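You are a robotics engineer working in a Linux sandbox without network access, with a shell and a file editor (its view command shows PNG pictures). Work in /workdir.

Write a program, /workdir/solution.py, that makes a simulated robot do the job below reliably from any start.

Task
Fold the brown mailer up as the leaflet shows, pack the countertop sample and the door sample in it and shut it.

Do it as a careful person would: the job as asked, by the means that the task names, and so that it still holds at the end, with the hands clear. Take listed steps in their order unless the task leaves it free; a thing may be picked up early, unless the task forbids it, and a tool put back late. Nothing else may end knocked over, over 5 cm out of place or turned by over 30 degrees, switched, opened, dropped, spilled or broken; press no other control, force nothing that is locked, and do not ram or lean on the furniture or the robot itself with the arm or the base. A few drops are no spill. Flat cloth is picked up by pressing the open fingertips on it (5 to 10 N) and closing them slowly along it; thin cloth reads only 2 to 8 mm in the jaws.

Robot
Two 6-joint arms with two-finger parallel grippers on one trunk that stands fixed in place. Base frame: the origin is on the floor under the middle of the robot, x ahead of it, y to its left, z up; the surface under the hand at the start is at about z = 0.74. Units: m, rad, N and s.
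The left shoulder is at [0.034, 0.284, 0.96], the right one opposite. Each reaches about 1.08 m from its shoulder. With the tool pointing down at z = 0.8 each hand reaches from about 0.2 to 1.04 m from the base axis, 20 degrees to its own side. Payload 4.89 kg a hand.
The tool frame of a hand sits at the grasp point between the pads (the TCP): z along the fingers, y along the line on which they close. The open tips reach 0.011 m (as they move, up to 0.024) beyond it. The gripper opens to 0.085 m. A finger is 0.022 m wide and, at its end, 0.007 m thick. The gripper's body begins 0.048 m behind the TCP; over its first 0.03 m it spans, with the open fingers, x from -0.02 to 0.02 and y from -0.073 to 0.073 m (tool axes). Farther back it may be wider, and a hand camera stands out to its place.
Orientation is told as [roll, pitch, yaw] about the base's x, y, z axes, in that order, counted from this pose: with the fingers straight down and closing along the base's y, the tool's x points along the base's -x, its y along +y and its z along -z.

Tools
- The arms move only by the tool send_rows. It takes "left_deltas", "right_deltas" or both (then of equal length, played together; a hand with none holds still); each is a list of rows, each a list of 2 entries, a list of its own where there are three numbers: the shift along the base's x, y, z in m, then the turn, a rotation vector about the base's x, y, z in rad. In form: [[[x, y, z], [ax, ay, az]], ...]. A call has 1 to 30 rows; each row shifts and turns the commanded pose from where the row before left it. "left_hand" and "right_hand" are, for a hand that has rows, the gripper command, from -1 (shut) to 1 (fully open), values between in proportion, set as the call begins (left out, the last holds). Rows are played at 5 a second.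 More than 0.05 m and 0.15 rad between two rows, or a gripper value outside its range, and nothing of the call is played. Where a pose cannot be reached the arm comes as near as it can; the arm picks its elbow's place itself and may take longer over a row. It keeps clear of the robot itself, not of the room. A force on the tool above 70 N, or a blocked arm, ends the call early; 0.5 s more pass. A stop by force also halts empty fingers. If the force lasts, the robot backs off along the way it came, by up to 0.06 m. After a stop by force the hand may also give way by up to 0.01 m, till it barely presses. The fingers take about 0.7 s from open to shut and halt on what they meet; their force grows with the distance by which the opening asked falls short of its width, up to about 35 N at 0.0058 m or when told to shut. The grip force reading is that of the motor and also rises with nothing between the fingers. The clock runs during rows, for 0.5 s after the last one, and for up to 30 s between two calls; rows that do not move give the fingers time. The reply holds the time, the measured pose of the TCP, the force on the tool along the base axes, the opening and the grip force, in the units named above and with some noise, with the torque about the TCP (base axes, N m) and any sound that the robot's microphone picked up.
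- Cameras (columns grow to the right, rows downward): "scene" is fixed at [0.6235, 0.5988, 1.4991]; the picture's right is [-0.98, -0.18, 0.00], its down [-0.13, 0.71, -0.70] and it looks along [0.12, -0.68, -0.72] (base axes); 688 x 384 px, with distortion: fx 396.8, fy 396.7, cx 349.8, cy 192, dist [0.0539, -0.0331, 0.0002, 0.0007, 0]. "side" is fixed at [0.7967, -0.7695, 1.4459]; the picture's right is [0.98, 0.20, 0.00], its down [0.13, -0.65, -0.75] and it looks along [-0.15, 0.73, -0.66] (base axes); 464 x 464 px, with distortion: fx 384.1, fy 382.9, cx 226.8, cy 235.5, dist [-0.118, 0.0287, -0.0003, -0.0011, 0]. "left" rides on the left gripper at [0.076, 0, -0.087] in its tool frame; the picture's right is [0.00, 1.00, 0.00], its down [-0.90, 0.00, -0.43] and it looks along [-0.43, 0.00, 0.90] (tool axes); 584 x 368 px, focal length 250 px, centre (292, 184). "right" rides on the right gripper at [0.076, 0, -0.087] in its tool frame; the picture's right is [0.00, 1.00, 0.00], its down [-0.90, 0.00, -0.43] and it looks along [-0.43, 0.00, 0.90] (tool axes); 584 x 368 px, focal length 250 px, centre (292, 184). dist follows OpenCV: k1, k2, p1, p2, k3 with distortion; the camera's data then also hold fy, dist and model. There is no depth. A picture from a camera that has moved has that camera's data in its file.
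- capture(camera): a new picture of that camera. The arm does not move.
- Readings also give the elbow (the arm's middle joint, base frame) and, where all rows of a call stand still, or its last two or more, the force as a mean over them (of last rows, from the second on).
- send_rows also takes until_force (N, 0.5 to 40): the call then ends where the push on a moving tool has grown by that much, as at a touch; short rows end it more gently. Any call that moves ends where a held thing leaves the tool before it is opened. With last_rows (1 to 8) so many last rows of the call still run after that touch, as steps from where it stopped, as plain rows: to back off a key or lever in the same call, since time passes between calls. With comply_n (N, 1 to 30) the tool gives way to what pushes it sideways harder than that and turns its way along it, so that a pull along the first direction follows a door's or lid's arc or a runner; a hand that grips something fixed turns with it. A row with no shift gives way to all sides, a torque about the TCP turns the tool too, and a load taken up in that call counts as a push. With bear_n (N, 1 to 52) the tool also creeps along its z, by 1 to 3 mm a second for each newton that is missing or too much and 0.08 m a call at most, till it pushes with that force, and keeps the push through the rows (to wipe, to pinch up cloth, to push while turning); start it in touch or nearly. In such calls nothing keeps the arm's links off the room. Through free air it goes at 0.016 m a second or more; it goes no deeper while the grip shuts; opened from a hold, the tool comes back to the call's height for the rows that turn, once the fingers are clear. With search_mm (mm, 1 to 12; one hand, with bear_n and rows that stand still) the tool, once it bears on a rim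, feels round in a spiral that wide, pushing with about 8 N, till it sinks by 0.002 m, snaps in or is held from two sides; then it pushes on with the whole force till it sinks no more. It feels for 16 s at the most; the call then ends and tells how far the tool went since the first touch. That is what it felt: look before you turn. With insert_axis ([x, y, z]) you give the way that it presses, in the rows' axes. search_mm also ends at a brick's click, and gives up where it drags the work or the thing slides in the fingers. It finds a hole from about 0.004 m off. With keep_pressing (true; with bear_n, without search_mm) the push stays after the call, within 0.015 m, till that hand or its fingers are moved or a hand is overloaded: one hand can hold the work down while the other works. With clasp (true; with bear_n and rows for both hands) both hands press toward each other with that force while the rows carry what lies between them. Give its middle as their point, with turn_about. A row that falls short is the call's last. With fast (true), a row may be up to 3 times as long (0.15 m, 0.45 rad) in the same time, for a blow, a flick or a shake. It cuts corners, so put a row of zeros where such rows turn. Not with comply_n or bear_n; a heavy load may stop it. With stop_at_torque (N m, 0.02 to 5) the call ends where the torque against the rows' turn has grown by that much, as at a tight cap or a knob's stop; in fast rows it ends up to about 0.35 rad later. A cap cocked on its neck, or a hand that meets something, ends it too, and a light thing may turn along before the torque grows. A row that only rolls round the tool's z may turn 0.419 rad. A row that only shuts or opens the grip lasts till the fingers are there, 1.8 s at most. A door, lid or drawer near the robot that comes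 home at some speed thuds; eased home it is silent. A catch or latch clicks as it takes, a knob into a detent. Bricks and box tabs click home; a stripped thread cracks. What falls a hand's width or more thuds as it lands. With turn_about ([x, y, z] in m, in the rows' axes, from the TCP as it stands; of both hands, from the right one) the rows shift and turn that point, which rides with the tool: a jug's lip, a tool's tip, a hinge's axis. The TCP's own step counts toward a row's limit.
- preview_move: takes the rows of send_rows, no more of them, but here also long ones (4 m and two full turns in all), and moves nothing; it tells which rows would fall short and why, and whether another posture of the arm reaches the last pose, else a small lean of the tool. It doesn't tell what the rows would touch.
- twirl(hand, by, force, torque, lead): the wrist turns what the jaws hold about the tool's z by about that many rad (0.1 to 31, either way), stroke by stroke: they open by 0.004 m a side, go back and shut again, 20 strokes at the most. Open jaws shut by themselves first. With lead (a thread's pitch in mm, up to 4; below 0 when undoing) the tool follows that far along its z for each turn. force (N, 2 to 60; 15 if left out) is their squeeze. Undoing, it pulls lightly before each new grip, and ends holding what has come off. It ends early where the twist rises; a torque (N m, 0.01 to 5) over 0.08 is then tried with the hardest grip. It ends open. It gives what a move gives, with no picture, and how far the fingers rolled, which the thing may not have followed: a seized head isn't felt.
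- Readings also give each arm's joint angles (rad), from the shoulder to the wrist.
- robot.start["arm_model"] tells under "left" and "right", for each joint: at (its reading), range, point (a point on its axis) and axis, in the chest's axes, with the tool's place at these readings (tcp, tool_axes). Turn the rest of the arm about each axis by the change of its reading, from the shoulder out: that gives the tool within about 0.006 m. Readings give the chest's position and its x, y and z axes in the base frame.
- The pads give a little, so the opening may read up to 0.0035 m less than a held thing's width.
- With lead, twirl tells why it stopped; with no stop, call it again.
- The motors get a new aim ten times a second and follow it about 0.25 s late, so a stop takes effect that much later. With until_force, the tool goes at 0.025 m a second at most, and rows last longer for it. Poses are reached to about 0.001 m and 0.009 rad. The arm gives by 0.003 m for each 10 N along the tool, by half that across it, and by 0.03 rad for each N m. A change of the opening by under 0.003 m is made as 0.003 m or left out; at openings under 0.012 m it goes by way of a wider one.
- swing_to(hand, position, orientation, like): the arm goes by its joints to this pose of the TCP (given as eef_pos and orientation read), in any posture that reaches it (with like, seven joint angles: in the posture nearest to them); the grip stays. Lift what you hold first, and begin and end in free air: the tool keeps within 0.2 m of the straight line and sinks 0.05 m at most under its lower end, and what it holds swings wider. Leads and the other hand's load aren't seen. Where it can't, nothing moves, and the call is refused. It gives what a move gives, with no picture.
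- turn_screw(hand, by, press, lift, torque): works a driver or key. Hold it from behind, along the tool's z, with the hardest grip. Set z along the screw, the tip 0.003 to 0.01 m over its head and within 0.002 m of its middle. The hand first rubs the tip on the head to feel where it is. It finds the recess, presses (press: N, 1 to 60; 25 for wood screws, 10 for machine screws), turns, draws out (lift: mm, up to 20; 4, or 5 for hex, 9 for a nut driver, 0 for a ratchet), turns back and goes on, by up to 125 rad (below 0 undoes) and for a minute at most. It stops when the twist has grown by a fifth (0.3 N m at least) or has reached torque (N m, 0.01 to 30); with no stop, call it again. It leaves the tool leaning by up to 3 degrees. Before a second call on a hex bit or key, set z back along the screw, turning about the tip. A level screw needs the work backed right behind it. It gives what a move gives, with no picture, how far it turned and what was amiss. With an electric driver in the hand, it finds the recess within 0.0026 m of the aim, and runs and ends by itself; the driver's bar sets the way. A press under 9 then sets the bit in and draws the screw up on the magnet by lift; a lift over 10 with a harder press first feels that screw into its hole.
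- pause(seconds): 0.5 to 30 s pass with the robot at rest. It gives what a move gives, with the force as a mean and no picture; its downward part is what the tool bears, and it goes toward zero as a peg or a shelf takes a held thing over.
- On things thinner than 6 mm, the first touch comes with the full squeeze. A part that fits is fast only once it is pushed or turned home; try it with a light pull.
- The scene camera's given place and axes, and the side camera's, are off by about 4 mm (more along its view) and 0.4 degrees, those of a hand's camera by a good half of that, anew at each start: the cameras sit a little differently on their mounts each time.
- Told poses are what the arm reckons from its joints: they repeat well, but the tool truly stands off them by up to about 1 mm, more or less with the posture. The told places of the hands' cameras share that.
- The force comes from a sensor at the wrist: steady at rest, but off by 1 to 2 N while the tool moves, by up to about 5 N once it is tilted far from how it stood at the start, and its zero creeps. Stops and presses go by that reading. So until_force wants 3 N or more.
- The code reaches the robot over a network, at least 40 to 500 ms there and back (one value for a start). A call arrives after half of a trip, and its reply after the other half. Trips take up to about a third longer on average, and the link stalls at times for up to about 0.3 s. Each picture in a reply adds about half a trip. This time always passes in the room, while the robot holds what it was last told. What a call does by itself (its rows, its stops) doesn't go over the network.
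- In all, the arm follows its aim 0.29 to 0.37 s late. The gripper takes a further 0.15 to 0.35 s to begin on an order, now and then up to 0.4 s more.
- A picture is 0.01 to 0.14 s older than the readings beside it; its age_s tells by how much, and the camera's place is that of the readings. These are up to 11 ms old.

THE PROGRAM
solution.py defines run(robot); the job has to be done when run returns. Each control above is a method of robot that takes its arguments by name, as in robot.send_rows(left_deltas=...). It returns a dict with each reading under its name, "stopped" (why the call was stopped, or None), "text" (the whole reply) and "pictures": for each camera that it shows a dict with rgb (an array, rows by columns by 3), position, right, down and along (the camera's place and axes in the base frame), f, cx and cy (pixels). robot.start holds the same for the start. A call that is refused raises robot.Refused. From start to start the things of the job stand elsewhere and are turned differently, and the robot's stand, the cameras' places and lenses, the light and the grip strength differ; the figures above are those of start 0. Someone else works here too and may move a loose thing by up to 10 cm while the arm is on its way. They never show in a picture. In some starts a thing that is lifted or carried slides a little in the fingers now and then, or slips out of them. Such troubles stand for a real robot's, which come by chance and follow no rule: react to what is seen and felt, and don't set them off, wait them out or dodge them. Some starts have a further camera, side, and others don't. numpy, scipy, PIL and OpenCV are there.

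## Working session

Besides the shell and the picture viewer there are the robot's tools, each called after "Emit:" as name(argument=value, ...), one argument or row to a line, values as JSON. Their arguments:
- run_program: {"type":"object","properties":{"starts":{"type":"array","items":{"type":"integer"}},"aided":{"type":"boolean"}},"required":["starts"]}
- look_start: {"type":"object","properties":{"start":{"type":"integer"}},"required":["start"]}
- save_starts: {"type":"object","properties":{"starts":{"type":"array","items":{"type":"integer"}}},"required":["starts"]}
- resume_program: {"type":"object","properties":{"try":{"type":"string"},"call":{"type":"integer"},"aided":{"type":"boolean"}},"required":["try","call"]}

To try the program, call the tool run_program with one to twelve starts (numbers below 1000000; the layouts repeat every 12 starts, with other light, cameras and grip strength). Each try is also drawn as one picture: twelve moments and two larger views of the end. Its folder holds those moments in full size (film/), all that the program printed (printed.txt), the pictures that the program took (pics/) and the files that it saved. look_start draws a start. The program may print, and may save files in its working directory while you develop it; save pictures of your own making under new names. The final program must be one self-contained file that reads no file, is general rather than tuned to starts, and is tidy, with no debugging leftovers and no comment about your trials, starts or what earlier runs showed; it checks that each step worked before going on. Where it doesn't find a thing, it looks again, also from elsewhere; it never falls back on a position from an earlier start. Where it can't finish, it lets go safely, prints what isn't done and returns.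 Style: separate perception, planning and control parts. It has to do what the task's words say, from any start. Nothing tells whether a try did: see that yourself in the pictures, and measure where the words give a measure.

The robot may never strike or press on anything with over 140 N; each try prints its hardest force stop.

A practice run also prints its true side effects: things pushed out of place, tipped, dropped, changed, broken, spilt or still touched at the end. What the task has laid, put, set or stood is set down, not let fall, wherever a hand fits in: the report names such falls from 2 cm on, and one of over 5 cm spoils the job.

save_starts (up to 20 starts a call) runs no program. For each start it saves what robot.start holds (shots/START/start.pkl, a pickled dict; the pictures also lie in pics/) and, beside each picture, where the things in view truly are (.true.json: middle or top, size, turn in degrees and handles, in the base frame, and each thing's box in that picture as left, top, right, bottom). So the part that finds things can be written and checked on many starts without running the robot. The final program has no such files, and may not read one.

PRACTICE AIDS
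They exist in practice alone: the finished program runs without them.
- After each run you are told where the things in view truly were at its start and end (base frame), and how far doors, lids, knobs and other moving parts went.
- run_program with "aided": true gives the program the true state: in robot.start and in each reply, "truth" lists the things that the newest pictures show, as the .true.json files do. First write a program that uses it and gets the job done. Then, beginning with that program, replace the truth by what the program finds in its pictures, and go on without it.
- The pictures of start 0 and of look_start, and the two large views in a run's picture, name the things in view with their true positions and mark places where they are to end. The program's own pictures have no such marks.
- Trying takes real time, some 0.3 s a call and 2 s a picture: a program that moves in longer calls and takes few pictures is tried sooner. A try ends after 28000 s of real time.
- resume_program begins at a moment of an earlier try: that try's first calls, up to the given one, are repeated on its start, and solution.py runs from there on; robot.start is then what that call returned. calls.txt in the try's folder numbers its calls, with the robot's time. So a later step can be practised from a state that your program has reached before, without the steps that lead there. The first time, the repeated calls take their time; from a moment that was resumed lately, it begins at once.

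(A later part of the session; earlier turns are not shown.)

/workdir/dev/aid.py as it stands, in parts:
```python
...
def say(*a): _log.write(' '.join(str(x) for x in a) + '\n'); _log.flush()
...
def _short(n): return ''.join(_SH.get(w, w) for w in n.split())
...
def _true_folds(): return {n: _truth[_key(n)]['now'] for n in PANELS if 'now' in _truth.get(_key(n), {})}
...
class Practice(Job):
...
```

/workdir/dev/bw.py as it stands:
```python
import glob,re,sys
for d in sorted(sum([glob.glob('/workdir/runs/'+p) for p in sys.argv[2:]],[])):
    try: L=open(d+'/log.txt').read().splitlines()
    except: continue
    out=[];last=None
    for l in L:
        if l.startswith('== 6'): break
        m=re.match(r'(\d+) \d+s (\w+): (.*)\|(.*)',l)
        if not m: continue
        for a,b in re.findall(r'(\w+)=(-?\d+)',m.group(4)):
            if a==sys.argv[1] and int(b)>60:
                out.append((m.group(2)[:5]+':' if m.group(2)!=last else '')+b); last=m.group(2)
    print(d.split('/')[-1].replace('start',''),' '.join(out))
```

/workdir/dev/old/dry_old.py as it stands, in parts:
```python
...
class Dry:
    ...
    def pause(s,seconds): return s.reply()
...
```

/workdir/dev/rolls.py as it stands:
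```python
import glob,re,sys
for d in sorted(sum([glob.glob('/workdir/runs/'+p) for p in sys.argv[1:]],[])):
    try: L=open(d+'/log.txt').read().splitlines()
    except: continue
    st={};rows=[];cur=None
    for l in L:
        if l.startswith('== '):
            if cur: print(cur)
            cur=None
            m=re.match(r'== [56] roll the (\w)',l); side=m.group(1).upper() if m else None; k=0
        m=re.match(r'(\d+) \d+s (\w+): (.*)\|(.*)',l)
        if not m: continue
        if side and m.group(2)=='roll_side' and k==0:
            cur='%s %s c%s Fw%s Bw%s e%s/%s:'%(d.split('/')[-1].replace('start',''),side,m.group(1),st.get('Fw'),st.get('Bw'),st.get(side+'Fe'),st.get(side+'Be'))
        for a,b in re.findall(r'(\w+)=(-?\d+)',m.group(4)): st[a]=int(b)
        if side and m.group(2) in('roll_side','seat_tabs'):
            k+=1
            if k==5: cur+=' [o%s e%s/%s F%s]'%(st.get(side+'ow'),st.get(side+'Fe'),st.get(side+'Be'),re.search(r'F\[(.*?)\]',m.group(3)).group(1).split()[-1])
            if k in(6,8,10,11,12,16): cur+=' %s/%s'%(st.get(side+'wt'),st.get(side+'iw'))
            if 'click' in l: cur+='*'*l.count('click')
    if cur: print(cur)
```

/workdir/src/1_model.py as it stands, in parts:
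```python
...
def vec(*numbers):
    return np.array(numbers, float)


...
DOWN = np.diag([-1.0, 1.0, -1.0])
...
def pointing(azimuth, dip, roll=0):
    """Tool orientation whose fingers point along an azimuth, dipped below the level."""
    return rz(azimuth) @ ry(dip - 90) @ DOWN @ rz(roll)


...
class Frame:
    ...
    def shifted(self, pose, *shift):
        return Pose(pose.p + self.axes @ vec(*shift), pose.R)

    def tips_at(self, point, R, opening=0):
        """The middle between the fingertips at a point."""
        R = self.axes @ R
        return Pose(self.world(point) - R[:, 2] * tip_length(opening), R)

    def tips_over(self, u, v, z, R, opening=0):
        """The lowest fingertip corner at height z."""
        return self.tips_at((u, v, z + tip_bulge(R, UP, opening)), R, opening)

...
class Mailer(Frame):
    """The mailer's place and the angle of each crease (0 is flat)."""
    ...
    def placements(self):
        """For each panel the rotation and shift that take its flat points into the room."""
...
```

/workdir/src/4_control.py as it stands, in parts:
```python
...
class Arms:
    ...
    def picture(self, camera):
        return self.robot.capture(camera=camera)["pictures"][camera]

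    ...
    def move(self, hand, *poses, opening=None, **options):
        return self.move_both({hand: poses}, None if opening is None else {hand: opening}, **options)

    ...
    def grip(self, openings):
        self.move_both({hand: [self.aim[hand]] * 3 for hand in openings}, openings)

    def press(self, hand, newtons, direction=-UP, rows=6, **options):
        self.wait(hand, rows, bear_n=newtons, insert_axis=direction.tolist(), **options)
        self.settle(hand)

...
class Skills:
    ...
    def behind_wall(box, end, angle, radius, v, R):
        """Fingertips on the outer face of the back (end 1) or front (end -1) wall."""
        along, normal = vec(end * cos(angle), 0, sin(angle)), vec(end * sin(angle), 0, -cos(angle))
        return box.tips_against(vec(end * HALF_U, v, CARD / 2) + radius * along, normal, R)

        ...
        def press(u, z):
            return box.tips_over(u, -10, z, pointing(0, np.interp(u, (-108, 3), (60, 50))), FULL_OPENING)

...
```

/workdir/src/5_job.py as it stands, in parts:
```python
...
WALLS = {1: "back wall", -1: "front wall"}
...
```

```bash
cd /workdir; python3 dev/rolls.py '03[89]*' '04*'; python3 dev/bw.py Bw '04*'; python3 dev/bw.py Fw '04*'; grep -n "" runs/042_start59/log.txt | cut -c1-170 | tail -50
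```

```text
038_1 L c242 Fw86 Bw82 e90/90: [o91 e96/93 F11] 76/55 76/78 70/110 75/106 75/106 80/99**
038_1 R c270 Fw86 Bw88 e86/89: [o90 e89/89 F8] 100/30 100/55 71/109 82/99** 82/99 82/99
038_3 L c185 Fw86 Bw83 e90/88: [o91 e96/94 F14] 88/44 95/60 70/110 77/103 77/100 85/94**
038_3 R c214 Fw88 Bw88 e88/87: [o90 e88/90 F11] 100/30 100/57 71/109 78/102 78/100 88/91**
038_6 L c191 Fw86 Bw85 e90/90: [o90 e90/90 F10] 95/38 97/57 71/109 73/107 76/103 92/88**
038_6 R c229 Fw88 Bw88 e86/88: [o90 e89/88 F3] 100/28 100/54 73/107 76/105 78/102 87/92**
040_28 L c179 Fw86 Bw82 e90/88: [o91 e97/93 F11] 83/48 91/64 70/110 82/98** 82/98 95/86
040_28 R c207 Fw88 Bw87 e87/87: [o90 e89/89 F3] 100/33 100/56 73/107 80/100** 80/100 94/86
040_29 L c182 Fw85 Bw82 e90/86: [o91 e97/94 F11] 78/55 81/76 70/110 74/107 74/107 92/88**
040_29 R c212 Fw88 Bw88 e88/86: [o90 e90/89 F4] 100/32 100/56 70/110 75/105 75/103 94/86**
040_31 L c181 Fw86 Bw84 e90/86: [o91 e94/92 F11] 86/46 94/62 71/110 76/105 76/102 95/86**
040_31 R c209 Fw86 Bw88 e88/86: [o90 e90/90 F9] 100/30 100/56 72/108 78/103 78/100 94/86**
040_34 L c202 Fw86 Bw83 e91/88: [o91 e93/92 F13] 80/54 91/64 70/110 81/99** 81/99 94/86
040_34 R c231 Fw86 Bw87 e88/87: [o90 e90/89 F5] 100/31 100/56 73/100 73/107 73/107 78/102**
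041_48 L c183 Fw86 Bw84 e90/88: [o90 e90/91 F10] 89/43 95/60 71/109 82/98** 82/98 94/87
041_48 R c213 Fw88 Bw88 e87/89: [o90 e89/89 F13] 100/31 100/56 73/107 76/104 76/101 94/86**
041_49 L c210 Fw86 Bw82 e90/87: [o90 e90/91 F7] 84/47 94/61 71/109 81/99** 81/99 95/86
041_49 R c238 Fw86 Bw86 e88/86: [o90 e90/90 F8] 100/29 100/55 71/109 80/100** 80/100 94/87
041_50 L c183 Fw86 Bw84 e91/87: [o91 e95/94 F12] 91/42 96/60 70/110 79/101 79/99** 90/90
041_50 R c212 Fw88 Bw87 e89/88: [o90 e89/90 F11] 100/31 100/57 73/107 81/99** 81/99 94/87
041_51 L c186 Fw85 Bw82 e90/87: [o91 e96/93 F10] 76/57 76/78 70/110 74/106 74/106 92/88**
041_51 R c216 Fw88 Bw88 e88/86: [o90 e88/89 F13] 100/32 100/56 71/110 81/99** 81/99 94/86
041_54 L c199 Fw87 Bw86 e91/88: [o90 e91/88 F10] 98/31 98/58 74/98 70/110 72/108 76/103**
041_54 R c229 Fw87 Bw88 e88/88: [o90 e90/88 F1] 100/31 100/57 71/109 78/102 80/99 94/86**
041_56 L c182 Fw87 Bw84 e91/91: [o90 e91/91 F12] 91/42 98/57 71/109 71/109 75/104 94/87**
041_56 R c211 Fw87 Bw88 e88/89: [o90 e88/89 F2] 100/32 100/56 73/107 81/99** 81/99 94/86
041_57 L c160 Fw86 Bw81 e90/87: [o91 e97/93 F13] 72/62 72/84 69/111 69/111 64/100 68/112
041_59 L c205 Fw85 Bw81 e90/86: [o91 e96/93 F9] 73/62 73/82 69/111 69/111 69/111 69/111
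040_28 raise:118 creas:134 146 153 137 84 fold_:74 67 strai:69 81 91 82 roll_:85 87
040_29 raise:118 creas:135 146 152 136 83 fold_:73 68 strai:82 92 82 seat_:88
040_31 raise:118 creas:135 146 153 135 84 fold_:75 70 strai:81 91 84 seat_:88
040_34 raise:117 creas:134 146 153 134 85 fold_:75 68 strai:71 81 91 83 roll_:85 87
041_48 raise:118 creas:135 146 153 137 85 fold_:76 69 strai:71 81 91 84 roll_:86 seat_:88
041_49 raise:118 creas:135 146 153 134 84 fold_:75 69 strai:82 92 82 roll_:84 86
041_50 raise:117 creas:134 146 154 136 85 fold_:77 70 strai:81 91 84 roll_:87
041_51 raise:118 creas:135 146 152 136 83 fold_:74 67 strai:81 91 82 seat_:88
041_54 raise:117 creas:134 146 153 137 86 fold_:76 69 strai:81 91 86 seat_:88
041_56 raise:117 creas:135 146 153 136 86 fold_:77 69 strai:80 91 84 seat_:88
041_57 raise:118 creas:134 145 152 137 83 fold_:73 67 strai:69 80 89 81 roll_:83
041_59 raise:117 creas:135 146 153 138 84 fold_:74 67 strai:69 79 89 83 slide:81 roll_:83
042_59 None:83
040_28 raise:96 creas:133 146 152 131 85 fold_:73 69 slide:90 86 seat_:88
040_29 raise:95 creas:132 146 152 131 84 fold_:72 66 pinch:68 slide:90 85 seat_:88
040_31 raise:96 creas:135 146 153 133 86 fold_:73 66 pinch:68 slide:90 86
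040_34 raise:97 creas:133 146 152 131 86 fold_:74 69 slide:90 86
041_48 raise:95 creas:134 146 152 130 85 fold_:73 69 slide:90 86 seat_:88
041_49 raise:94 creas:135 146 152 133 86 fold_:73 66 pinch:69 slide:90 86
041_50 raise:96 creas:132 145 151 129 85 fold_:74 69 slide:90 86 seat_:88
041_51 raise:96 creas:133 145 151 130 84 fold_:72 66 slide:90 85 seat_:88
041_54 raise:96 creas:134 146 153 131 87 fold_:75 69 slide:90 87
041_56 raise:95 creas:134 146 152 130 86 fold_:74 71 slide:90 87
041_57 raise:96 creas:134 146 152 130 85 fold_:72 66 pinch:68 slide:90 86
041_59 raise:96 creas:134 146 152 131 85 fold_:73 66 slide:91 85
042_59 None:85
1:185 387s None: l [12 93 119] F[0 0 0] o0 r [-25 -142 172] F[0 0 0] o34 | Fw=85 Bw=83 LBe=90 LFe=90 Low=90 Lwt=69 Liw=110 RFe=86
2:187 388s None: l [5 92 96] F[0 0 0] o0 | RBe=86
3:Fw=84.9 Bw=83.2 LBe=89.6 LFe=89.6 Low=89.9 Lwt=69.3 Liw=109.5
4:188 391s None: l [5 91 93] F[-6 2 25] o0 |
5:25 Fw=84.9 Bw=83.2 LBe=89.7 LFe=89.7 Low=90.1 Lwt=69.5 Liw=109.2
6:189 393s None: l [5 92 93] F[-8 1 34] o0 |
7:35 Fw=84.9 Bw=83.2 LBe=89.6 LFe=89.7 Low=90.0 Lwt=69.7 Liw=109.0
8:190 395s None: l [5 91 93] F[-8 2 42] o0 |
9:45 Fw=84.9 Bw=83.2 LBe=90.3 LFe=90.0 Low=90.4 Lwt=69.4 Liw=109.2
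10:191 397s None: l [5 92 93] F[-4 0 20] o0 |
11:192 399s None: l [5 91 93] F[-3 4 20] o0 |
12:-2 Fw=84.9 Bw=83.2 LBe=90.7 LFe=90.7 Low=90.4 Lwt=69.0 Liw=109.5
13:193 400s None: l [6 90 93] F[-4 8 21] o0 | brown@[547 -29 741 -90 0]
14:-2 Fw=84.9 Bw=83.2 LBe=90.8 LFe=90.8 Low=90.5 Lwt=69.0 Liw=109.5
15:194 401s None: l [6 93 93] F[-3 -1 19] o0 | brown@[547 -29 744 -90 2]
16:6 Fw=84.9 Bw=83.2 LBe=89.5 LFe=89.6 Low=89.8 Lwt=69.8 Liw=108.7
17:195 403s None: l [6 95 93] F[-3 -1 19] o0 | brown@[548 -28 747 -90 3]
18:2 Fw=84.9 Bw=83.2 LBe=89.5 LFe=89.6 Low=89.8 Lwt=69.8 Liw=108.6
```

```bash
cd /workdir; awk '/== 5/,/== 7/' runs/041_start57/log.txt | cut -c1-190 | head -70
```

```text
== 5 roll the left side from call 140
141 261s stand_aside: l [25 260 291] F[1 0 0] o85 |
142 266s slide_box: r [-103 1 104] F[0 -1 -1] o36 |
143 267s slide_box: r [-83 1 53] F[0 0 0] o36 |
144 269s pinch_card: r [-82 1 53] F[0 -1 0] o3 | Fw=68
145 272s slide_box: r [-65 5 57] F[-1 1 1] o3 | Fw=90 brown@[544 -14 742 -90 0]
146 276s straighten_back: l [157 116 116] F[0 3 4] o0 | Bw=69
147 277s straighten_back: l [108 118 140] F[0 3 4] o0 | Bw=80
148 278s straighten_back: l [86 120 143] F[1 3 4] o0 | Bw=89
149 280s straighten_back: l [53 250 192] F[0 1 2] o0 | Bw=81
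150 282s slide_box: r [-65 5 57] F[0 0 -1] o24 | Fw=86
151 283s slide_box: r [-65 5 147] F[0 0 -2] o24 |
152 287s look: l [-65 124 254] F[-1 0 2] o85 r [-67 -123 256] F[0 0 -1] o85 |
   LOOK 0.4s [545.  -13.9] 0.3 Fw=83 Bw=81 LBe=86 LFe=88 RBe=86 RFe=85
   err [ 1.  -0.9] 0.3 
155 291s pin_base: l [-15 206 133] F[0 1 2] o0 r [-24 -70 165] F[0 0 -1] o34 |
156 292s pin_base: r [-4 -33 65] F[1 0 -1] o34 |
157 294s pin_base: r [1 -33 29] F[0 0 0] o34 |
158 295s pin_base: r [1 -32 27] F[-8 -3 35] o36 |
159 297s pin_base: r [1 -33 27] F[1 -1 35] o36 |
160 299s roll_side: l [-58 278 80] F[-1 0 4] o46 |
161 301s roll_side: l [-58 278 -39] F[-1 0 4] o46 |
162 303s roll_side: l [-58 242 -40] F[-1 0 3] o46 |
163 305s roll_side: l [-4 134 93] F[-1 2 4] o46 | Low=83 Lwt=5 Liw=5
164 308s roll_side: l [-3 97 88] F[-1 6 13] o47 | LBe=93 LFe=97 Low=91 Lwt=54 Liw=9
165 310s unpin_base: r [-1 -33 35] F[0 0 -1] o34 | LFe=93 Lwt=61 Liw=11 STOP stopped in row 4 (right hand): the held thing left the tool;
166 311s unpin_base: r [1 -33 52] F[0 0 -1] o34 |
167 313s unpin_base: r [-24 -143 172] F[0 0 -1] o34 | LFe=90
168 315s roll_side: l [-3 82 54] F[0 0 3] o46 | Lwt=72 Liw=62
169 316s roll_side: l [-1 80 46] F[1 -1 2] o46 | LBe=91 Liw=69
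170 318s roll_side: l [-1 83 30] F[0 0 2] o36 | Liw=84
171 320s roll_side: l [-1 88 31] F[0 0 0] o23 | Liw=96
172 322s roll_side: l [-1 94 31] F[1 -1 0] o9 | Lwt=69 Liw=111
173 325s roll_side: l [0 94 27] F[-4 4 29] o9 | Bw=83
174 327s roll_side: l [0 94 27] F[1 -1 0] o29 | Lwt=64 Liw=100 brown@[545 -7 741 -90 0]
175 328s roll_side: l [-1 94 105] F[0 0 0] o29 | Lwt=60 brown@[537 -2 799 -92 26]
176 330s seat_tabs: l [5 92 119] F[0 0 -1] o9 | Lwt=68 Liw=112 brown@[545 -16 826 -89 27]
177 331s seat_tabs: l [5 92 96] F[0 -1 0] o9 | brown@[546 -16 803 -89 27]
178 334s seat_tabs: l [4 91 50] F[-3 0 8] o9 | lid=-1 brown@[547 -17 757 -90 15]
179 336s seat_tabs: l [5 92 81] F[0 0 -1] o9 | brown@[547 -17 789 -90 15]
180 338s look: l [-64 125 255] F[0 0 2] o85 r [-66 -123 254] F[2 0 -1] o85 | brown@[403 20 83 -54 110] teal@[681 394 773 -85 0] heard: thud
183 342s run: l [-64 124 255] F[0 0 2] o85 |
184 343s run: r [-66 -123 254] F[2 0 -1] o85 |
!! Stopped: the mailer is not to be seen.
!! Not done: roll the left side; roll the right side; slide the box onto the table; pack the samples; shut the lid.
```

```bash
cd /workdir; cat dev/x1.py; awk '/== 5/,/== 7/' runs/041_start59/log.txt | cut -c1-170 | sed -n 14,60p; cat dev/ed.py
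```

```text
def raw(): 
    f=_true_folds(); return ' '.join('%s=%.1f'%(_short(n),f[n]) for n in f if n.startswith('left') and 'wing' not in n or n in WALLS.values())
def run(robot):
    J=Practice(robot); a=J.arms; J.robot.pause(seconds=0.5); a.picture('right'); box=Mailer((546.5,-27.3,740),0); J.box=box
    def over(u,v,z): return box.tips_at((u,v,z),DOWN)
    a.move('left',over(5,92,72),step=8); say(raw())
    for n in (25,35,45):
        a.press('left',n,rows=8); say(n,raw())
        if a.clicks: return
    a.press('left',20,rows=6)
    for dv in(-2,-2,6,2):
        a.move('left',*[box.shifted(a.aim['left'],0,dv,0)]*3,bear_n=20,insert_axis=[0,0,-1]); a.settle('left'); say(dv,raw())
        if a.clicks: return
   LOOK 0.3s [545.5 -27.3] 0.1 Fw=85 Bw=82 LBe=85 LFe=89 RBe=85 RFe=83
   err [ 0.5 -0.3] 0.1 
199 346s pin_base: l [-15 206 132] F[-2 -2 2] o0 r [-24 -70 166] F[0 0 0] o34 |
200 348s pin_base: r [-4 -34 65] F[-1 0 0] o34 |
201 349s pin_base: r [1 -34 29] F[-1 0 1] o34 |
202 351s pin_base: r [1 -33 27] F[-7 -4 35] o36 |
203 353s pin_base: r [1 -34 27] F[-3 -2 35] o36 |
204 354s pin_base: r [1 -34 27] F[-1 -1 34] o36 |
205 356s roll_side: l [-59 278 81] F[-3 -4 3] o46 |
206 357s roll_side: l [-59 278 -39] F[-3 -4 4] o46 |
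207 358s roll_side: l [-59 241 -39] F[-3 -3 4] o46 |
208 361s roll_side: l [-4 134 93] F[-3 -3 3] o46 | Low=83 Lwt=6 Liw=5
209 364s roll_side: l [-3 97 87] F[-3 2 9] o46 | LBe=93 LFe=96 Low=91 Lwt=56 Liw=10
210 366s unpin_base: r [-2 -36 36] F[0 0 0] o34 | Lwt=61 STOP stopped in row 4 (right hand): the held thing left the tool;
211 367s unpin_base: r [1 -35 52] F[0 1 -1] o34 |
212 369s unpin_base: r [-24 -145 172] F[0 0 0] o34 | LFe=91
213 371s roll_side: l [-3 83 55] F[-1 -1 3] o46 | Lwt=73 Liw=62 brown@[545 -29 741 -90 0]
214 372s roll_side: l [0 79 47] F[-1 -1 1] o46 | LBe=90 Liw=69
215 374s roll_side: l [0 82 30] F[0 -1 2] o36 | Liw=82
216 376s roll_side: l [0 88 30] F[0 0 0] o23 | Bw=83 Liw=94 brown@[546 -27 742 -90 0]
217 378s roll_side: l [0 94 31] F[0 0 0] o9 | Lwt=69 Liw=111
218 380s roll_side: l [1 94 27] F[-7 3 31] o9 |
219 383s roll_side: l [1 94 27] F[0 0 1] o28 |
220 384s roll_side: l [0 94 104] F[0 0 0] o28 |
221 386s seat_tabs: l [6 92 119] F[0 0 0] o0 |
222 387s seat_tabs: l [6 92 97] F[0 0 1] o0 |
223 390s seat_tabs: l [6 92 94] F[-6 2 26] o0 |
224 391s seat_tabs: l [6 93 118] F[-1 0 0] o0 |
225 393s look: l [-65 123 255] F[-2 -2 2] o85 r [-65 -124 255] F[1 0 1] o85 |
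   LOOK 1.8s [547.5 -27.3] 0.1 Fw=85 Bw=85 LBe=96 LFe=97 Low=91 Lwt=92 Liw=91 RBe=85 RFe=83
   err [ 0.5 -0.3] 0.1 LBe=96(90) LFe=97(90) Lwt=92(69) Liw=91(109)
228 397s seat_tabs: l [5 93 119] F[-1 0 0] o0 |
229 398s seat_tabs: l [5 93 96] F[0 0 0] o0 |
230 401s seat_tabs: l [5 92 93] F[-5 2 23] o0 |
231 403s seat_tabs: l [6 92 118] F[0 0 0] o0 |
232 405s look: l [-65 124 255] F[-1 -1 2] o85 r [-65 -124 255] F[1 0 2] o85 |
   LOOK 1.1s [547.7 -27.1] 0.0 Fw=85 Bw=85 LBe=84 LFe=97 Low=91 Lwt=89 Liw=93 RBe=85 RFe=84
   err [ 0.7 -0.1] 0.0 LBe=84(90) LFe=97(90) Lwt=89(69) Liw=93(109)
235 408s seat_tabs: l [5 92 119] F[0 0 0] o0 |
236 410s seat_tabs: l [5 92 96] F[-1 0 0] o0 |
237 413s seat_tabs: l [5 92 93] F[-7 2 25] o0 |
238 414s seat_tabs: l [5 92 117] F[-1 0 0] o0 | LBe=86 Low=51 Lwt=42 Liw=64 brown@[547 -29 741 -90 0]
239 416s look: l [-65 124 255] F[-1 -2 1] o85 r [-66 -124 254] F[1 0 2] o85 |
   LOOK 1.3s [548.1 -29.1] 0.1 Fw=84 Bw=85 LBe=85 LFe=86 Low=121 Lwt=104 Liw=126 RBe=85 RFe=85
   err [ 1.1 -0.1] 0.1 Low=121(51) Lwt=104(42) Liw=126(64)
242 419s run: l [-66 126 255] F[-2 -2 1] o85 |
243 420s run: r [-66 -122 254] F[1 0 2] o85 |
def sub(path,pairs):
    s=open(path).read()
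    for a,b in pairs:
        if isinstance(a,tuple):
            i=s.index(a[0]); j=s.index(a[1],i) if a[1] else len(s); s=s[:i]+b+s[j:]
        else:
            assert s.count(a)==1,(path,a,s.count(a)); s=s.replace(a,b)
    open(path,'w').write(s)
```

```bash
cd /workdir; cat > dev/x1.py <<'E'
def raw(): 
    f=_true_folds(); return ' '.join('%s=%.1f'%(_short(n),f[n]) for n in f if n.startswith('left') and 'wing' not in n or n in WALLS.values())
def run(robot):
    J=Practice(robot); a=J.arms; J.robot.pause(seconds=0.5); a.picture('right'); box=Mailer((546.5,-27.3,740),0); J.box=box; S=J.skills
    def over(u,v,z): return box.tips_at((u,v,z),DOWN)
    def at(angle): return S.behind_wall(box, 1, angle, 130, 105, pointing(-125, 30, -90))
    a.move('left',over(5,92,130), box.tips_over(40, 235, 170, pointing(-100, 50, -90)),box.shifted(at(70), -20, 95, 0), box.shifted(at(70), 0, 70, 0), at(70), opening=0); say(raw())
    a.move('right',over(-10,-60,150),over(0,92,110),over(0,92,72),opening=0,step=25); say(raw())
    a.press('right',6,keep_pressing=True); say(raw())
    for ang in (80,84,87,90,92):
        a.move('left',at(ang),step=8); say(ang,raw())
    for n in (15,25):
        a.press('right',n,rows=8); say(n,raw())
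        if a.clicks: return
E
./mk from=041_start59:5 extra=dev/x1.py
```

```text
resume at call 184
```

Emit:
resume_program(
  try="041_start59",
  call=221,
  aided=true,
)

```text
start 59: the program ran to its end; ended at 406 s after 12 calls; force stops 0; side effects: sample box flap is still touched; sample box left dust is still touched; sample box left roll is still touched; picture: runs/043_start59/film.png
truly, at the start (base frame, m): brown mailer middle [0.634, 0.04, 0.741], turned -104.0 degrees; countertop sample middle [0.724, -0.299, 0.749], turned -53.0 degrees; brown mailer inside top [0.637, 0.04, 0.743], turned -104.0 degrees; door sample middle [0.805, -0.187, 0.749], turned 177.0 degrees; filter bowl middle [0.69, -0.6, 0.846], turned -90.0 degrees; brown mailer left inner wall middle [0.683, 0.237, 0.741], turned to 0.0 degrees (shut 90.0, open 0.0); teal insert cup middle [0.682, 0.41, 0.773], turned -84.0 degrees; white insert cup middle [0.595, 0.41, 0.773], turned -92.0 degrees; brown mailer left wall top middle [0.674, 0.202, 0.741], turned to 0.0 degrees (shut 90.0, open 0.0); brown mailer left outer wall middle [0.666, 0.168, 0.741], turned to 0.0 degrees (shut 90.0, open 0.0); brown mailer left front ear middle [0.574, 0.182, 0.741], turned to -0.0 degrees (shut 90.0, open 0.0); teal insert cup middle [0.769, 0.41, 0.773], turned -96.0 degrees; brown mailer left back ear middle [0.753, 0.137, 0.741], turned to 0.0 degrees (shut 90.0, open 0.0); walnut rest bar middle [0.725, 0.49, 0.757], turned 0.0 degrees; new seal middle [0.765, -0.725, 0.766], turned 180.0 degrees; white insert cup middle [0.856, 0.41, 0.773], turned -88.0 degrees
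truly, at the end (base frame, m): brown mailer middle [0.547, -0.027, 0.742], turned -90.0 degrees; countertop sample middle [0.722, -0.299, 0.749], turned 0.0 degrees; brown mailer inside top [0.551, -0.027, 0.744], turned -90.0 degrees; brown mailer left wall top middle [0.546, 0.068, 0.808], turned to 69.8 degrees (shut 90.0, open 0.0); brown mailer left lid wing middle [0.604, 0.085, 0.867], turned to 1.7 degrees (shut 90.0, open 0.0); brown mailer left inner wall middle [0.546, 0.064, 0.777], turned to 108.7 degrees (shut 90.0, open 0.0); brown mailer left outer wall middle [0.546, 0.071, 0.774], turned to 89.8 degrees (shut 90.0, open 0.0); brown mailer left front ear middle [0.509, 0.068, 0.775], turned to 89.6 degrees (shut 90.0, open 0.0); brown mailer lid middle [0.605, -0.026, 0.867], turned to 2.1 degrees (shut 90.0, open 0.0); brown mailer back wall middle [0.608, -0.027, 0.775], turned to 90.3 degrees (shut 90.0, open 0.0); brown mailer front wall middle [0.482, -0.027, 0.774], turned to 84.9 degrees (shut 90.0, open 0.0); brown mailer right back ear middle [0.581, -0.124, 0.774], turned to 86.2 degrees (shut 90.0, open 0.0); brown mailer right front ear middle [0.51, -0.124, 0.776], turned to 85.7 degrees (shut 90.0, open 0.0); brown mailer right lid wing middle [0.605, -0.138, 0.868], turned to 0.0 degrees (shut 90.0, open 0.0); brown mailer right outer wall middle [0.547, -0.158, 0.743], turned to 0.2 degrees (shut 90.0, open 0.0); brown mailer right wall top middle [0.547, -0.194, 0.743], turned to -0.5 degrees (shut 90.0, open 0.0)
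truly, parts that move: brown mailer left inner wall turns from 90 (shut) to 0 (open) degrees: 0 at the start, 0 to 109.5 on the way, 108.7 at the end; brown mailer left wall top turns from 90 (shut) to 0 (open) degrees: 0 at the start, 0 to 69.8 on the way, 69.8 at the end; brown mailer left outer wall turns from 90 (shut) to 0 (open) degrees: 0 at the start, 0 to 89.9 on the way, 89.8 at the end; brown mailer left front ear turns from 90 (shut) to 0 (open) degrees: -0 at the start, -0 to 89.6 on the way, 89.6 at the end; brown mailer left back ear turns from 90 (shut) to 0 (open) degrees: 0 at the start, 0 to 89.6 on the way, 89.6 at the end; brown mailer left lid wing turns from 90 (shut) to 0 (open) degrees: 1.3 at the start, 1.3 to 1.7 on the way, 1.7 at the end; brown mailer right lid wing turns from 90 (shut) to 0 (open) degrees: 0 at the start, 0 to 0 on the way, 0 at the end; brown mailer lid turns from 90 (shut) to 0 (open) degrees: 0.2 at the start, 0.2 to 2.1 on the way, 2.1 at the end
```

```bash
cd /workdir; cut -c1-170 runs/043_start59/log.txt
```

```text
185 387s None: l [12 93 119] F[0 0 0] o0 r [-25 -142 172] F[0 0 0] o34 | Fw=85 Bw=83 LBe=90 LFe=90 Low=90 Lwt=69 Liw=110 RFe=86
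187 390s None: l [131 122 131] F[-2 -3 1] o0 | RBe=86
Fw=84.9 Bw=83.2 LBe=89.6 LFe=89.6 Low=89.9 Lwt=69.3 Liw=109.5
188 394s None: r [0 92 96] F[0 0 0] o0 |
Fw=84.9 Bw=83.2 LBe=89.6 LFe=89.6 Low=89.9 Lwt=69.3 Liw=109.5
189 396s None: r [0 92 93] F[-1 -1 6] o0 |
Fw=84.9 Bw=83.2 LBe=89.6 LFe=89.6 Low=89.9 Lwt=69.4 Liw=109.4
190 397s None: l [109 122 140] F[-2 -3 1] o0 |
80 Fw=84.9 Bw=83.2 LBe=89.6 LFe=89.6 Low=89.9 Lwt=69.4 Liw=109.3
191 398s None: l [100 123 142] F[-1 -4 1] o0 |
84 Fw=84.9 Bw=83.2 LBe=89.6 LFe=89.6 Low=89.9 Lwt=69.4 Liw=109.3
192 399s None: l [93 123 143] F[-1 -3 1] o0 | Bw=85
87 Fw=84.9 Bw=85.4 LBe=89.6 LFe=89.6 Low=89.9 Lwt=69.4 Liw=109.3
193 400s None: l [86 123 145] F[-1 -3 2] o0 | Bw=88 lid=2
90 Fw=84.9 Bw=88.0 LBe=89.6 LFe=89.6 Low=89.9 Lwt=69.4 Liw=109.3
194 401s None: l [81 122 144] F[-1 -4 1] o0 | Bw=90
92 Fw=84.9 Bw=90.2 LBe=89.6 LFe=89.6 Low=89.9 Lwt=69.4 Liw=109.3
195 404s None: r [0 92 93] F[-1 -1 14] o0 |
15 Fw=84.9 Bw=90.3 LBe=89.6 LFe=89.6 Low=89.9 Lwt=69.6 Liw=109.0
196 406s None: r [0 93 93] F[-3 -1 25] o0 |
25 Fw=84.9 Bw=90.3 LBe=89.6 LFe=89.6 Low=89.8 Lwt=69.8 Liw=108.7
```

```bash
cd /workdir; cat > dev/x1.py <<'E'
def raw(): 
    f=_true_folds(); b=Mailer((0,0,0),0,f); R,t=b.placements()['left inner wall']; p=R@vec(0,233,1.4)+t
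    return ' '.join('%s=%.1f'%(_short(n),f[n]) for n in f if n.startswith('left') and 'wing' not in n or n in WALLS.values())+' foot v=%.2f z=%.2f'%(p[1],p[2])
def run(robot):
    J=Practice(robot); a=J.arms; J.robot.pause(seconds=0.5); a.picture('right'); box=Mailer((546.5,-27.3,740),0); J.box=box; S=J.skills
    def astride(v,z,w): return box.tips_at((0,v,z),DOWN,w)
    h='left'
    a.move(h,astride(94,95,28),opening=28); say(raw())
    a.move(h,astride(94,22,28),step=15); say(raw())
    for w in (18,14,0):
        a.move(h,*[astride(94,22,w)]*4,opening=w); say(w,raw())
    for n in (10,20,30,40):
        a.press(h,n,rows=6); say(n,raw())
        if a.clicks: return
    a.grip({h:14}); say(raw())
    a.grip({h:28}); say(raw())
E
./mk from=041_start59:5 extra=dev/x1.py
```

```text
resume at call 184
```

Emit:
resume_program(
  try="041_start59",
  call=221,
  aided=true,
)

```text
start 59: the program ran to its end; ended at 409 s after 13 calls; force stops 0; side effects: sample box left inner is still touched; picture: runs/044_start59/film.png
truly, at the start (base frame, m): brown mailer middle [0.634, 0.04, 0.741], turned -104.0 degrees; countertop sample middle [0.724, -0.299, 0.749], turned -53.0 degrees; brown mailer inside top [0.637, 0.04, 0.743], turned -104.0 degrees; door sample middle [0.805, -0.187, 0.749], turned 177.0 degrees; filter bowl middle [0.69, -0.6, 0.846], turned -90.0 degrees; brown mailer left inner wall middle [0.683, 0.237, 0.741], turned to 0.0 degrees (shut 90.0, open 0.0); teal insert cup middle [0.682, 0.41, 0.773], turned -84.0 degrees; white insert cup middle [0.595, 0.41, 0.773], turned -92.0 degrees; brown mailer left wall top middle [0.674, 0.202, 0.741], turned to 0.0 degrees (shut 90.0, open 0.0); brown mailer left outer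 wall middle [0.666, 0.168, 0.741], turned to 0.0 degrees (shut 90.0, open 0.0); brown mailer left front ear middle [0.574, 0.182, 0.741], turned to -0.0 degrees (shut 90.0, open 0.0); teal insert cup middle [0.769, 0.41, 0.773], turned -96.0 degrees; brown mailer left back ear middle [0.753, 0.137, 0.741], turned to 0.0 degrees (shut 90.0, open 0.0); walnut rest bar middle [0.725, 0.49, 0.757], turned 0.0 degrees; new seal middle [0.765, -0.725, 0.766], turned 180.0 degrees; white insert cup middle [0.856, 0.41, 0.773], turned -88.0 degrees
truly, at the end (base frame, m): brown mailer middle [0.548, -0.022, 0.741], turned -90.0 degrees; countertop sample middle [0.722, -0.299, 0.749], turned 0.0 degrees; brown mailer inside top [0.552, -0.022, 0.743], turned -90.0 degrees; door sample middle [0.861, -0.279, 0.749], turned 179.0 degrees; brown mailer left inner wall middle [0.548, 0.06, 0.78], turned to 97.1 degrees (shut 90.0, open 0.0); brown mailer left outer wall middle [0.547, 0.077, 0.774], turned to 88.7 degrees (shut 90.0, open 0.0); brown mailer left wall top middle [0.547, 0.075, 0.808], turned to 62.5 degrees (shut 90.0, open 0.0); brown mailer left front ear middle [0.511, 0.074, 0.775], turned to 89.4 degrees (shut 90.0, open 0.0); brown mailer left back ear middle [0.585, 0.074, 0.776], turned to 89.3 degrees (shut 90.0, open 0.0); brown mailer front wall middle [0.483, -0.022, 0.774], turned to 84.9 degrees (shut 90.0, open 0.0); brown mailer back wall middle [0.613, -0.022, 0.774], turned to 83.2 degrees (shut 90.0, open 0.0); brown mailer left lid wing middle [0.623, 0.09, 0.866], turned to 1.3 degrees (shut 90.0, open 0.0); brown mailer right lid wing middle [0.624, -0.133, 0.866], turned to 0.0 degrees (shut 90.0, open 0.0); brown mailer lid middle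 [0.624, -0.022, 0.866], turned to 0.2 degrees (shut 90.0, open 0.0); brown mailer right front ear middle [0.511, -0.119, 0.775], turned to 85.6 degrees (shut 90.0, open 0.0); brown mailer right back ear middle [0.586, -0.118, 0.776], turned to 86.1 degrees (shut 90.0, open 0.0)
truly, parts that move: brown mailer left inner wall turns from 90 (shut) to 0 (open) degrees: 0 at the start, 0 to 110.6 on the way, 97.1 at the end; brown mailer left wall top turns from 90 (shut) to 0 (open) degrees: 0 at the start, 0 to 69.6 on the way, 62.5 at the end; brown mailer left outer wall turns from 90 (shut) to 0 (open) degrees: 0 at the start, 0 to 90.3 on the way, 88.7 at the end; brown mailer left front ear turns from 90 (shut) to 0 (open) degrees: -0 at the start, -0 to 89.8 on the way, 89.4 at the end; brown mailer left back ear turns from 90 (shut) to 0 (open) degrees: 0 at the start, 0 to 89.9 on the way, 89.3 at the end; brown mailer left lid wing turns from 90 (shut) to 0 (open) degrees: 1.3 at the start, 1.3 to 1.3 on the way, 1.3 at the end; brown mailer right lid wing turns from 90 (shut) to 0 (open) degrees: 0 at the start, 0 to 0 on the way, 0 at the end; brown mailer lid turns from 90 (shut) to 0 (open) degrees: 0.2 at the start, 0.2 to 0.2 on the way, 0.2 at the end
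```

```bash
cd /workdir; cut -c1-170 runs/044_start59/log.txt
```

```text
185 387s None: l [12 93 119] F[0 0 0] o0 r [-25 -142 172] F[0 0 0] o34 | Fw=85 Bw=83 LBe=90 LFe=90 Low=90 Lwt=69 Liw=110 RFe=86
187 388s None: l [0 94 119] F[0 0 1] o28 | RBe=86
Fw=84.9 Bw=83.2 LBe=89.6 LFe=89.6 Low=89.9 Lwt=69.3 Liw=109.5 foot v=89.67 z=5.58
188 390s None: l [0 94 46] F[-1 0 0] o28 |
Fw=84.9 Bw=83.2 LBe=89.6 LFe=89.6 Low=89.9 Lwt=69.3 Liw=109.5 foot v=89.67 z=5.58
189 392s None: l [0 94 46] F[-1 0 0] o18 |
18 Fw=84.9 Bw=83.2 LBe=89.6 LFe=89.6 Low=89.9 Lwt=69.3 Liw=109.5 foot v=89.67 z=5.58
190 394s None: l [0 94 46] F[-1 0 0] o14 |
14 Fw=84.9 Bw=83.2 LBe=89.6 LFe=89.6 Low=89.9 Lwt=69.3 Liw=109.5 foot v=89.67 z=5.58
191 396s None: l [0 94 46] F[-1 0 0] o9 |
0 Fw=84.9 Bw=83.2 LBe=89.6 LFe=89.6 Low=90.0 Lwt=69.4 Liw=110.6 foot v=90.98 z=5.54
192 398s None: l [0 94 46] F[-4 1 10] o9 |
10 Fw=84.9 Bw=83.2 LBe=89.6 LFe=89.6 Low=90.0 Lwt=69.4 Liw=110.6 foot v=90.98 z=5.54
193 400s None: l [0 94 46] F[-6 3 20] o9 |
20 Fw=84.9 Bw=83.2 LBe=89.6 LFe=89.6 Low=90.0 Lwt=69.5 Liw=110.6 foot v=91.08 z=5.53
194 402s None: l [0 94 46] F[-7 3 29] o9 |
30 Fw=84.9 Bw=83.2 LBe=89.6 LFe=89.6 Low=90.0 Lwt=69.5 Liw=110.5 foot v=90.97 z=5.53
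195 404s None: l [1 94 46] F[-8 5 40] o9 |
40 Fw=84.9 Bw=83.2 LBe=89.9 LFe=89.8 Low=90.3 Lwt=69.6 Liw=110.4 foot v=90.95 z=5.48
196 406s None: l [2 94 46] F[-1 0 0] o14 | Lwt=67 Liw=106 brown@[548 -25 741 -90 0]
Fw=84.9 Bw=83.2 LBe=89.5 LFe=89.5 Low=89.6 Lwt=66.9 Liw=106.4 foot v=83.79 z=6.37
197 408s None: l [2 94 47] F[-1 -1 1] o28 | Lwt=62 Liw=97 brown@[548 -22 741 -90 0]
Fw=84.9 Bw=83.2 LBe=89.3 LFe=89.4 Low=88.7 Lwt=62.5 Liw=97.1 foot v=69.60 z=10.96
```

```bash
cd /workdir; cat > dev/x1.py <<'E'
def raw(): 
    f=_true_folds(); b=Mailer((0,0,0),0,f); R,t=b.placements()['left inner wall']; p=R@vec(0,233,1.4)+t
    return ' '.join('%s=%.1f'%(_short(n),f[n]) for n in f if n.startswith('left') and 'wing' not in n or n in WALLS.values())+' foot v=%.2f z=%.2f'%(p[1],p[2])
def run(robot):
    J=Practice(robot); a=J.arms; J.robot.pause(seconds=0.5); a.picture('right'); box=Mailer((545.5,-27.3,740),0); J.box=box; S=J.skills
    def astride(v,z,w): return box.tips_at((0,v,z),DOWN,w)
    h='left'
    a.move(h,astride(82,22,36),opening=36,step=4); say(raw())
    a.move(h,astride(88,20,24),opening=24,step=2); say(raw())
    a.move(h,astride(92,18,16),opening=16,step=2); say(raw())
    a.move(h,astride(94,7,0),opening=0,step=2); say(raw())
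    for n in (30,):
        a.press(h,n,rows=10); say(n,raw())
    a.grip({h:14}); say(raw())
    a.grip({h:28}); say(raw())
E
./mk from=041_start59:5 extra=dev/x1.py
```

```text
resume at call 184
```

Emit:
resume_program(
  try="041_start59",
  call=214,
  aided=true,
)

```text
start 59: the program ran to its end; ended at 388 s after 9 calls; force stops 0; side effects: none; picture: runs/045_start59/film.png
truly, at the start (base frame, m): brown mailer middle [0.634, 0.04, 0.741], turned -104.0 degrees; countertop sample middle [0.724, -0.299, 0.749], turned -53.0 degrees; brown mailer inside top [0.637, 0.04, 0.743], turned -104.0 degrees; door sample middle [0.805, -0.187, 0.749], turned 177.0 degrees; filter bowl middle [0.69, -0.6, 0.846], turned -90.0 degrees; brown mailer left inner wall middle [0.683, 0.237, 0.741], turned to 0.0 degrees (shut 90.0, open 0.0); teal insert cup middle [0.682, 0.41, 0.773], turned -84.0 degrees; white insert cup middle [0.595, 0.41, 0.773], turned -92.0 degrees; brown mailer left wall top middle [0.674, 0.202, 0.741], turned to 0.0 degrees (shut 90.0, open 0.0); brown mailer left outer wall middle [0.666, 0.168, 0.741], turned to 0.0 degrees (shut 90.0, open 0.0); brown mailer left front ear middle [0.574, 0.182, 0.741], turned to -0.0 degrees (shut 90.0, open 0.0); teal insert cup middle [0.769, 0.41, 0.773], turned -96.0 degrees; brown mailer left back ear middle [0.753, 0.137, 0.741], turned to 0.0 degrees (shut 90.0, open 0.0); walnut rest bar middle [0.725, 0.49, 0.757], turned 0.0 degrees; new seal middle [0.765, -0.725, 0.766], turned 180.0 degrees; white insert cup middle [0.856, 0.41, 0.773], turned -88.0 degrees
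truly, at the end (base frame, m): brown mailer middle [0.547, -0.029, 0.741], turned -90.0 degrees; countertop sample middle [0.722, -0.299, 0.749], turned 0.0 degrees; brown mailer inside top [0.551, -0.029, 0.743], turned -90.0 degrees; door sample middle [0.861, -0.279, 0.749], turned 179.0 degrees; brown mailer left inner wall middle [0.547, 0.063, 0.776], turned to 102.3 degrees (shut 90.0, open 0.0); brown mailer left outer wall middle [0.547, 0.07, 0.774], turned to 89.7 degrees (shut 90.0, open 0.0); brown mailer left wall top middle [0.547, 0.067, 0.807], turned to 76.9 degrees (shut 90.0, open 0.0); brown mailer left front ear middle [0.51, 0.067, 0.775], turned to 89.5 degrees (shut 90.0, open 0.0); brown mailer left back ear middle [0.584, 0.067, 0.776], turned to 89.5 degrees (shut 90.0, open 0.0); brown mailer front wall middle [0.482, -0.029, 0.774], turned to 85.0 degrees (shut 90.0, open 0.0); brown mailer back wall middle [0.612, -0.028, 0.774], turned to 83.7 degrees (shut 90.0, open 0.0); brown mailer right lid wing middle [0.622, -0.14, 0.867], turned to 0.0 degrees (shut 90.0, open 0.0); brown mailer left lid wing middle [0.621, 0.083, 0.867], turned to 1.3 degrees (shut 90.0, open 0.0); brown mailer right front ear middle [0.51, -0.126, 0.775], turned to 85.6 degrees (shut 90.0, open 0.0); brown mailer lid middle [0.622, -0.028, 0.866], turned to 0.2 degrees (shut 90.0, open 0.0); brown mailer right back ear middle [0.584, -0.125, 0.776], turned to 86.2 degrees (shut 90.0, open 0.0)
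truly, parts that move: brown mailer left inner wall turns from 90 (shut) to 0 (open) degrees: 0 at the start, 0 to 108.3 on the way, 102.3 at the end; brown mailer left wall top turns from 90 (shut) to 0 (open) degrees: 0 at the start, -0.9 to 77.6 on the way, 76.9 at the end; brown mailer left outer wall turns from 90 (shut) to 0 (open) degrees: 0 at the start, -0.1 to 90.7 on the way, 89.7 at the end; brown mailer left front ear turns from 90 (shut) to 0 (open) degrees: -0 at the start, -35.9 to 172 on the way, 89.5 at the end; brown mailer left back ear turns from 90 (shut) to 0 (open) degrees: 0 at the start, -39.5 to 166 on the way, 89.5 at the end; brown mailer right inner wall turns from 90 (shut) to 0 (open) degrees: 0 at the start, 0 to 0.8 on the way, 0.5 at the end; brown mailer right wall top turns from 90 (shut) to 0 (open) degrees: 0 at the start, -0.8 to 0.1 on the way, -0.5 at the end; brown mailer right outer wall turns from 90 (shut) to 0 (open) degrees: 0 at the start, 0 to 0.1 on the way, 0.1 at the end
```

```bash
cd /workdir; cut -c1-170 runs/045_start59/log.txt
```

```text
185 374s None: l [6 81 46] F[-1 -1 1] o46 r [-25 -142 172] F[0 0 0] o34 | Fw=85 Bw=82 LBe=90 LFe=90 Low=88 Lwt=75 Liw=68 RBe=86 RFe=86
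187 376s None: l [0 82 45] F[0 0 2] o36 | Liw=75 brown@[546 -27 741 -90 0]
Fw=85.0 Bw=82.4 LBe=91.1 LFe=89.7 Low=89.3 Lwt=74.5 Liw=75.3 foot v=59.23 z=13.93
188 378s None: l [0 89 44] F[-2 0 0] o24 | Liw=89
Fw=85.0 Bw=82.7 LBe=89.6 LFe=89.7 Low=89.0 Lwt=74.5 Liw=88.6 foot v=72.57 z=8.07
189 379s None: l [0 91 44] F[-2 -2 4] o16 | Liw=100
Fw=85.0 Bw=82.8 LBe=89.5 LFe=89.5 Low=89.4 Lwt=73.1 Liw=99.7 foot v=82.97 z=5.73
190 381s None: l [1 93 42] F[-6 0 25] o9 | Lwt=72 Liw=108 brown@[547 -29 741 -90 0]
Fw=85.0 Bw=83.2 LBe=89.6 LFe=89.6 Low=90.0 Lwt=71.8 Liw=108.3 foot v=90.99 z=5.24
191 384s None: l [2 93 35] F[-4 -1 26] o9 | Lwt=78 Liw=103
30 Fw=85.0 Bw=83.6 LBe=89.6 LFe=89.6 Low=90.0 Lwt=77.6 Liw=102.7 foot v=91.00 z=4.51
192 386s None: l [2 93 35] F[-1 0 0] o14 |
Fw=85.0 Bw=83.7 LBe=89.5 LFe=89.5 Low=89.7 Lwt=76.9 Liw=102.3 foot v=89.83 z=4.65
193 388s None: l [2 93 35] F[-1 0 0] o28 |
Fw=85.0 Bw=83.7 LBe=89.5 LFe=89.5 Low=89.7 Lwt=76.9 Liw=102.3 foot v=89.83 z=4.65
```

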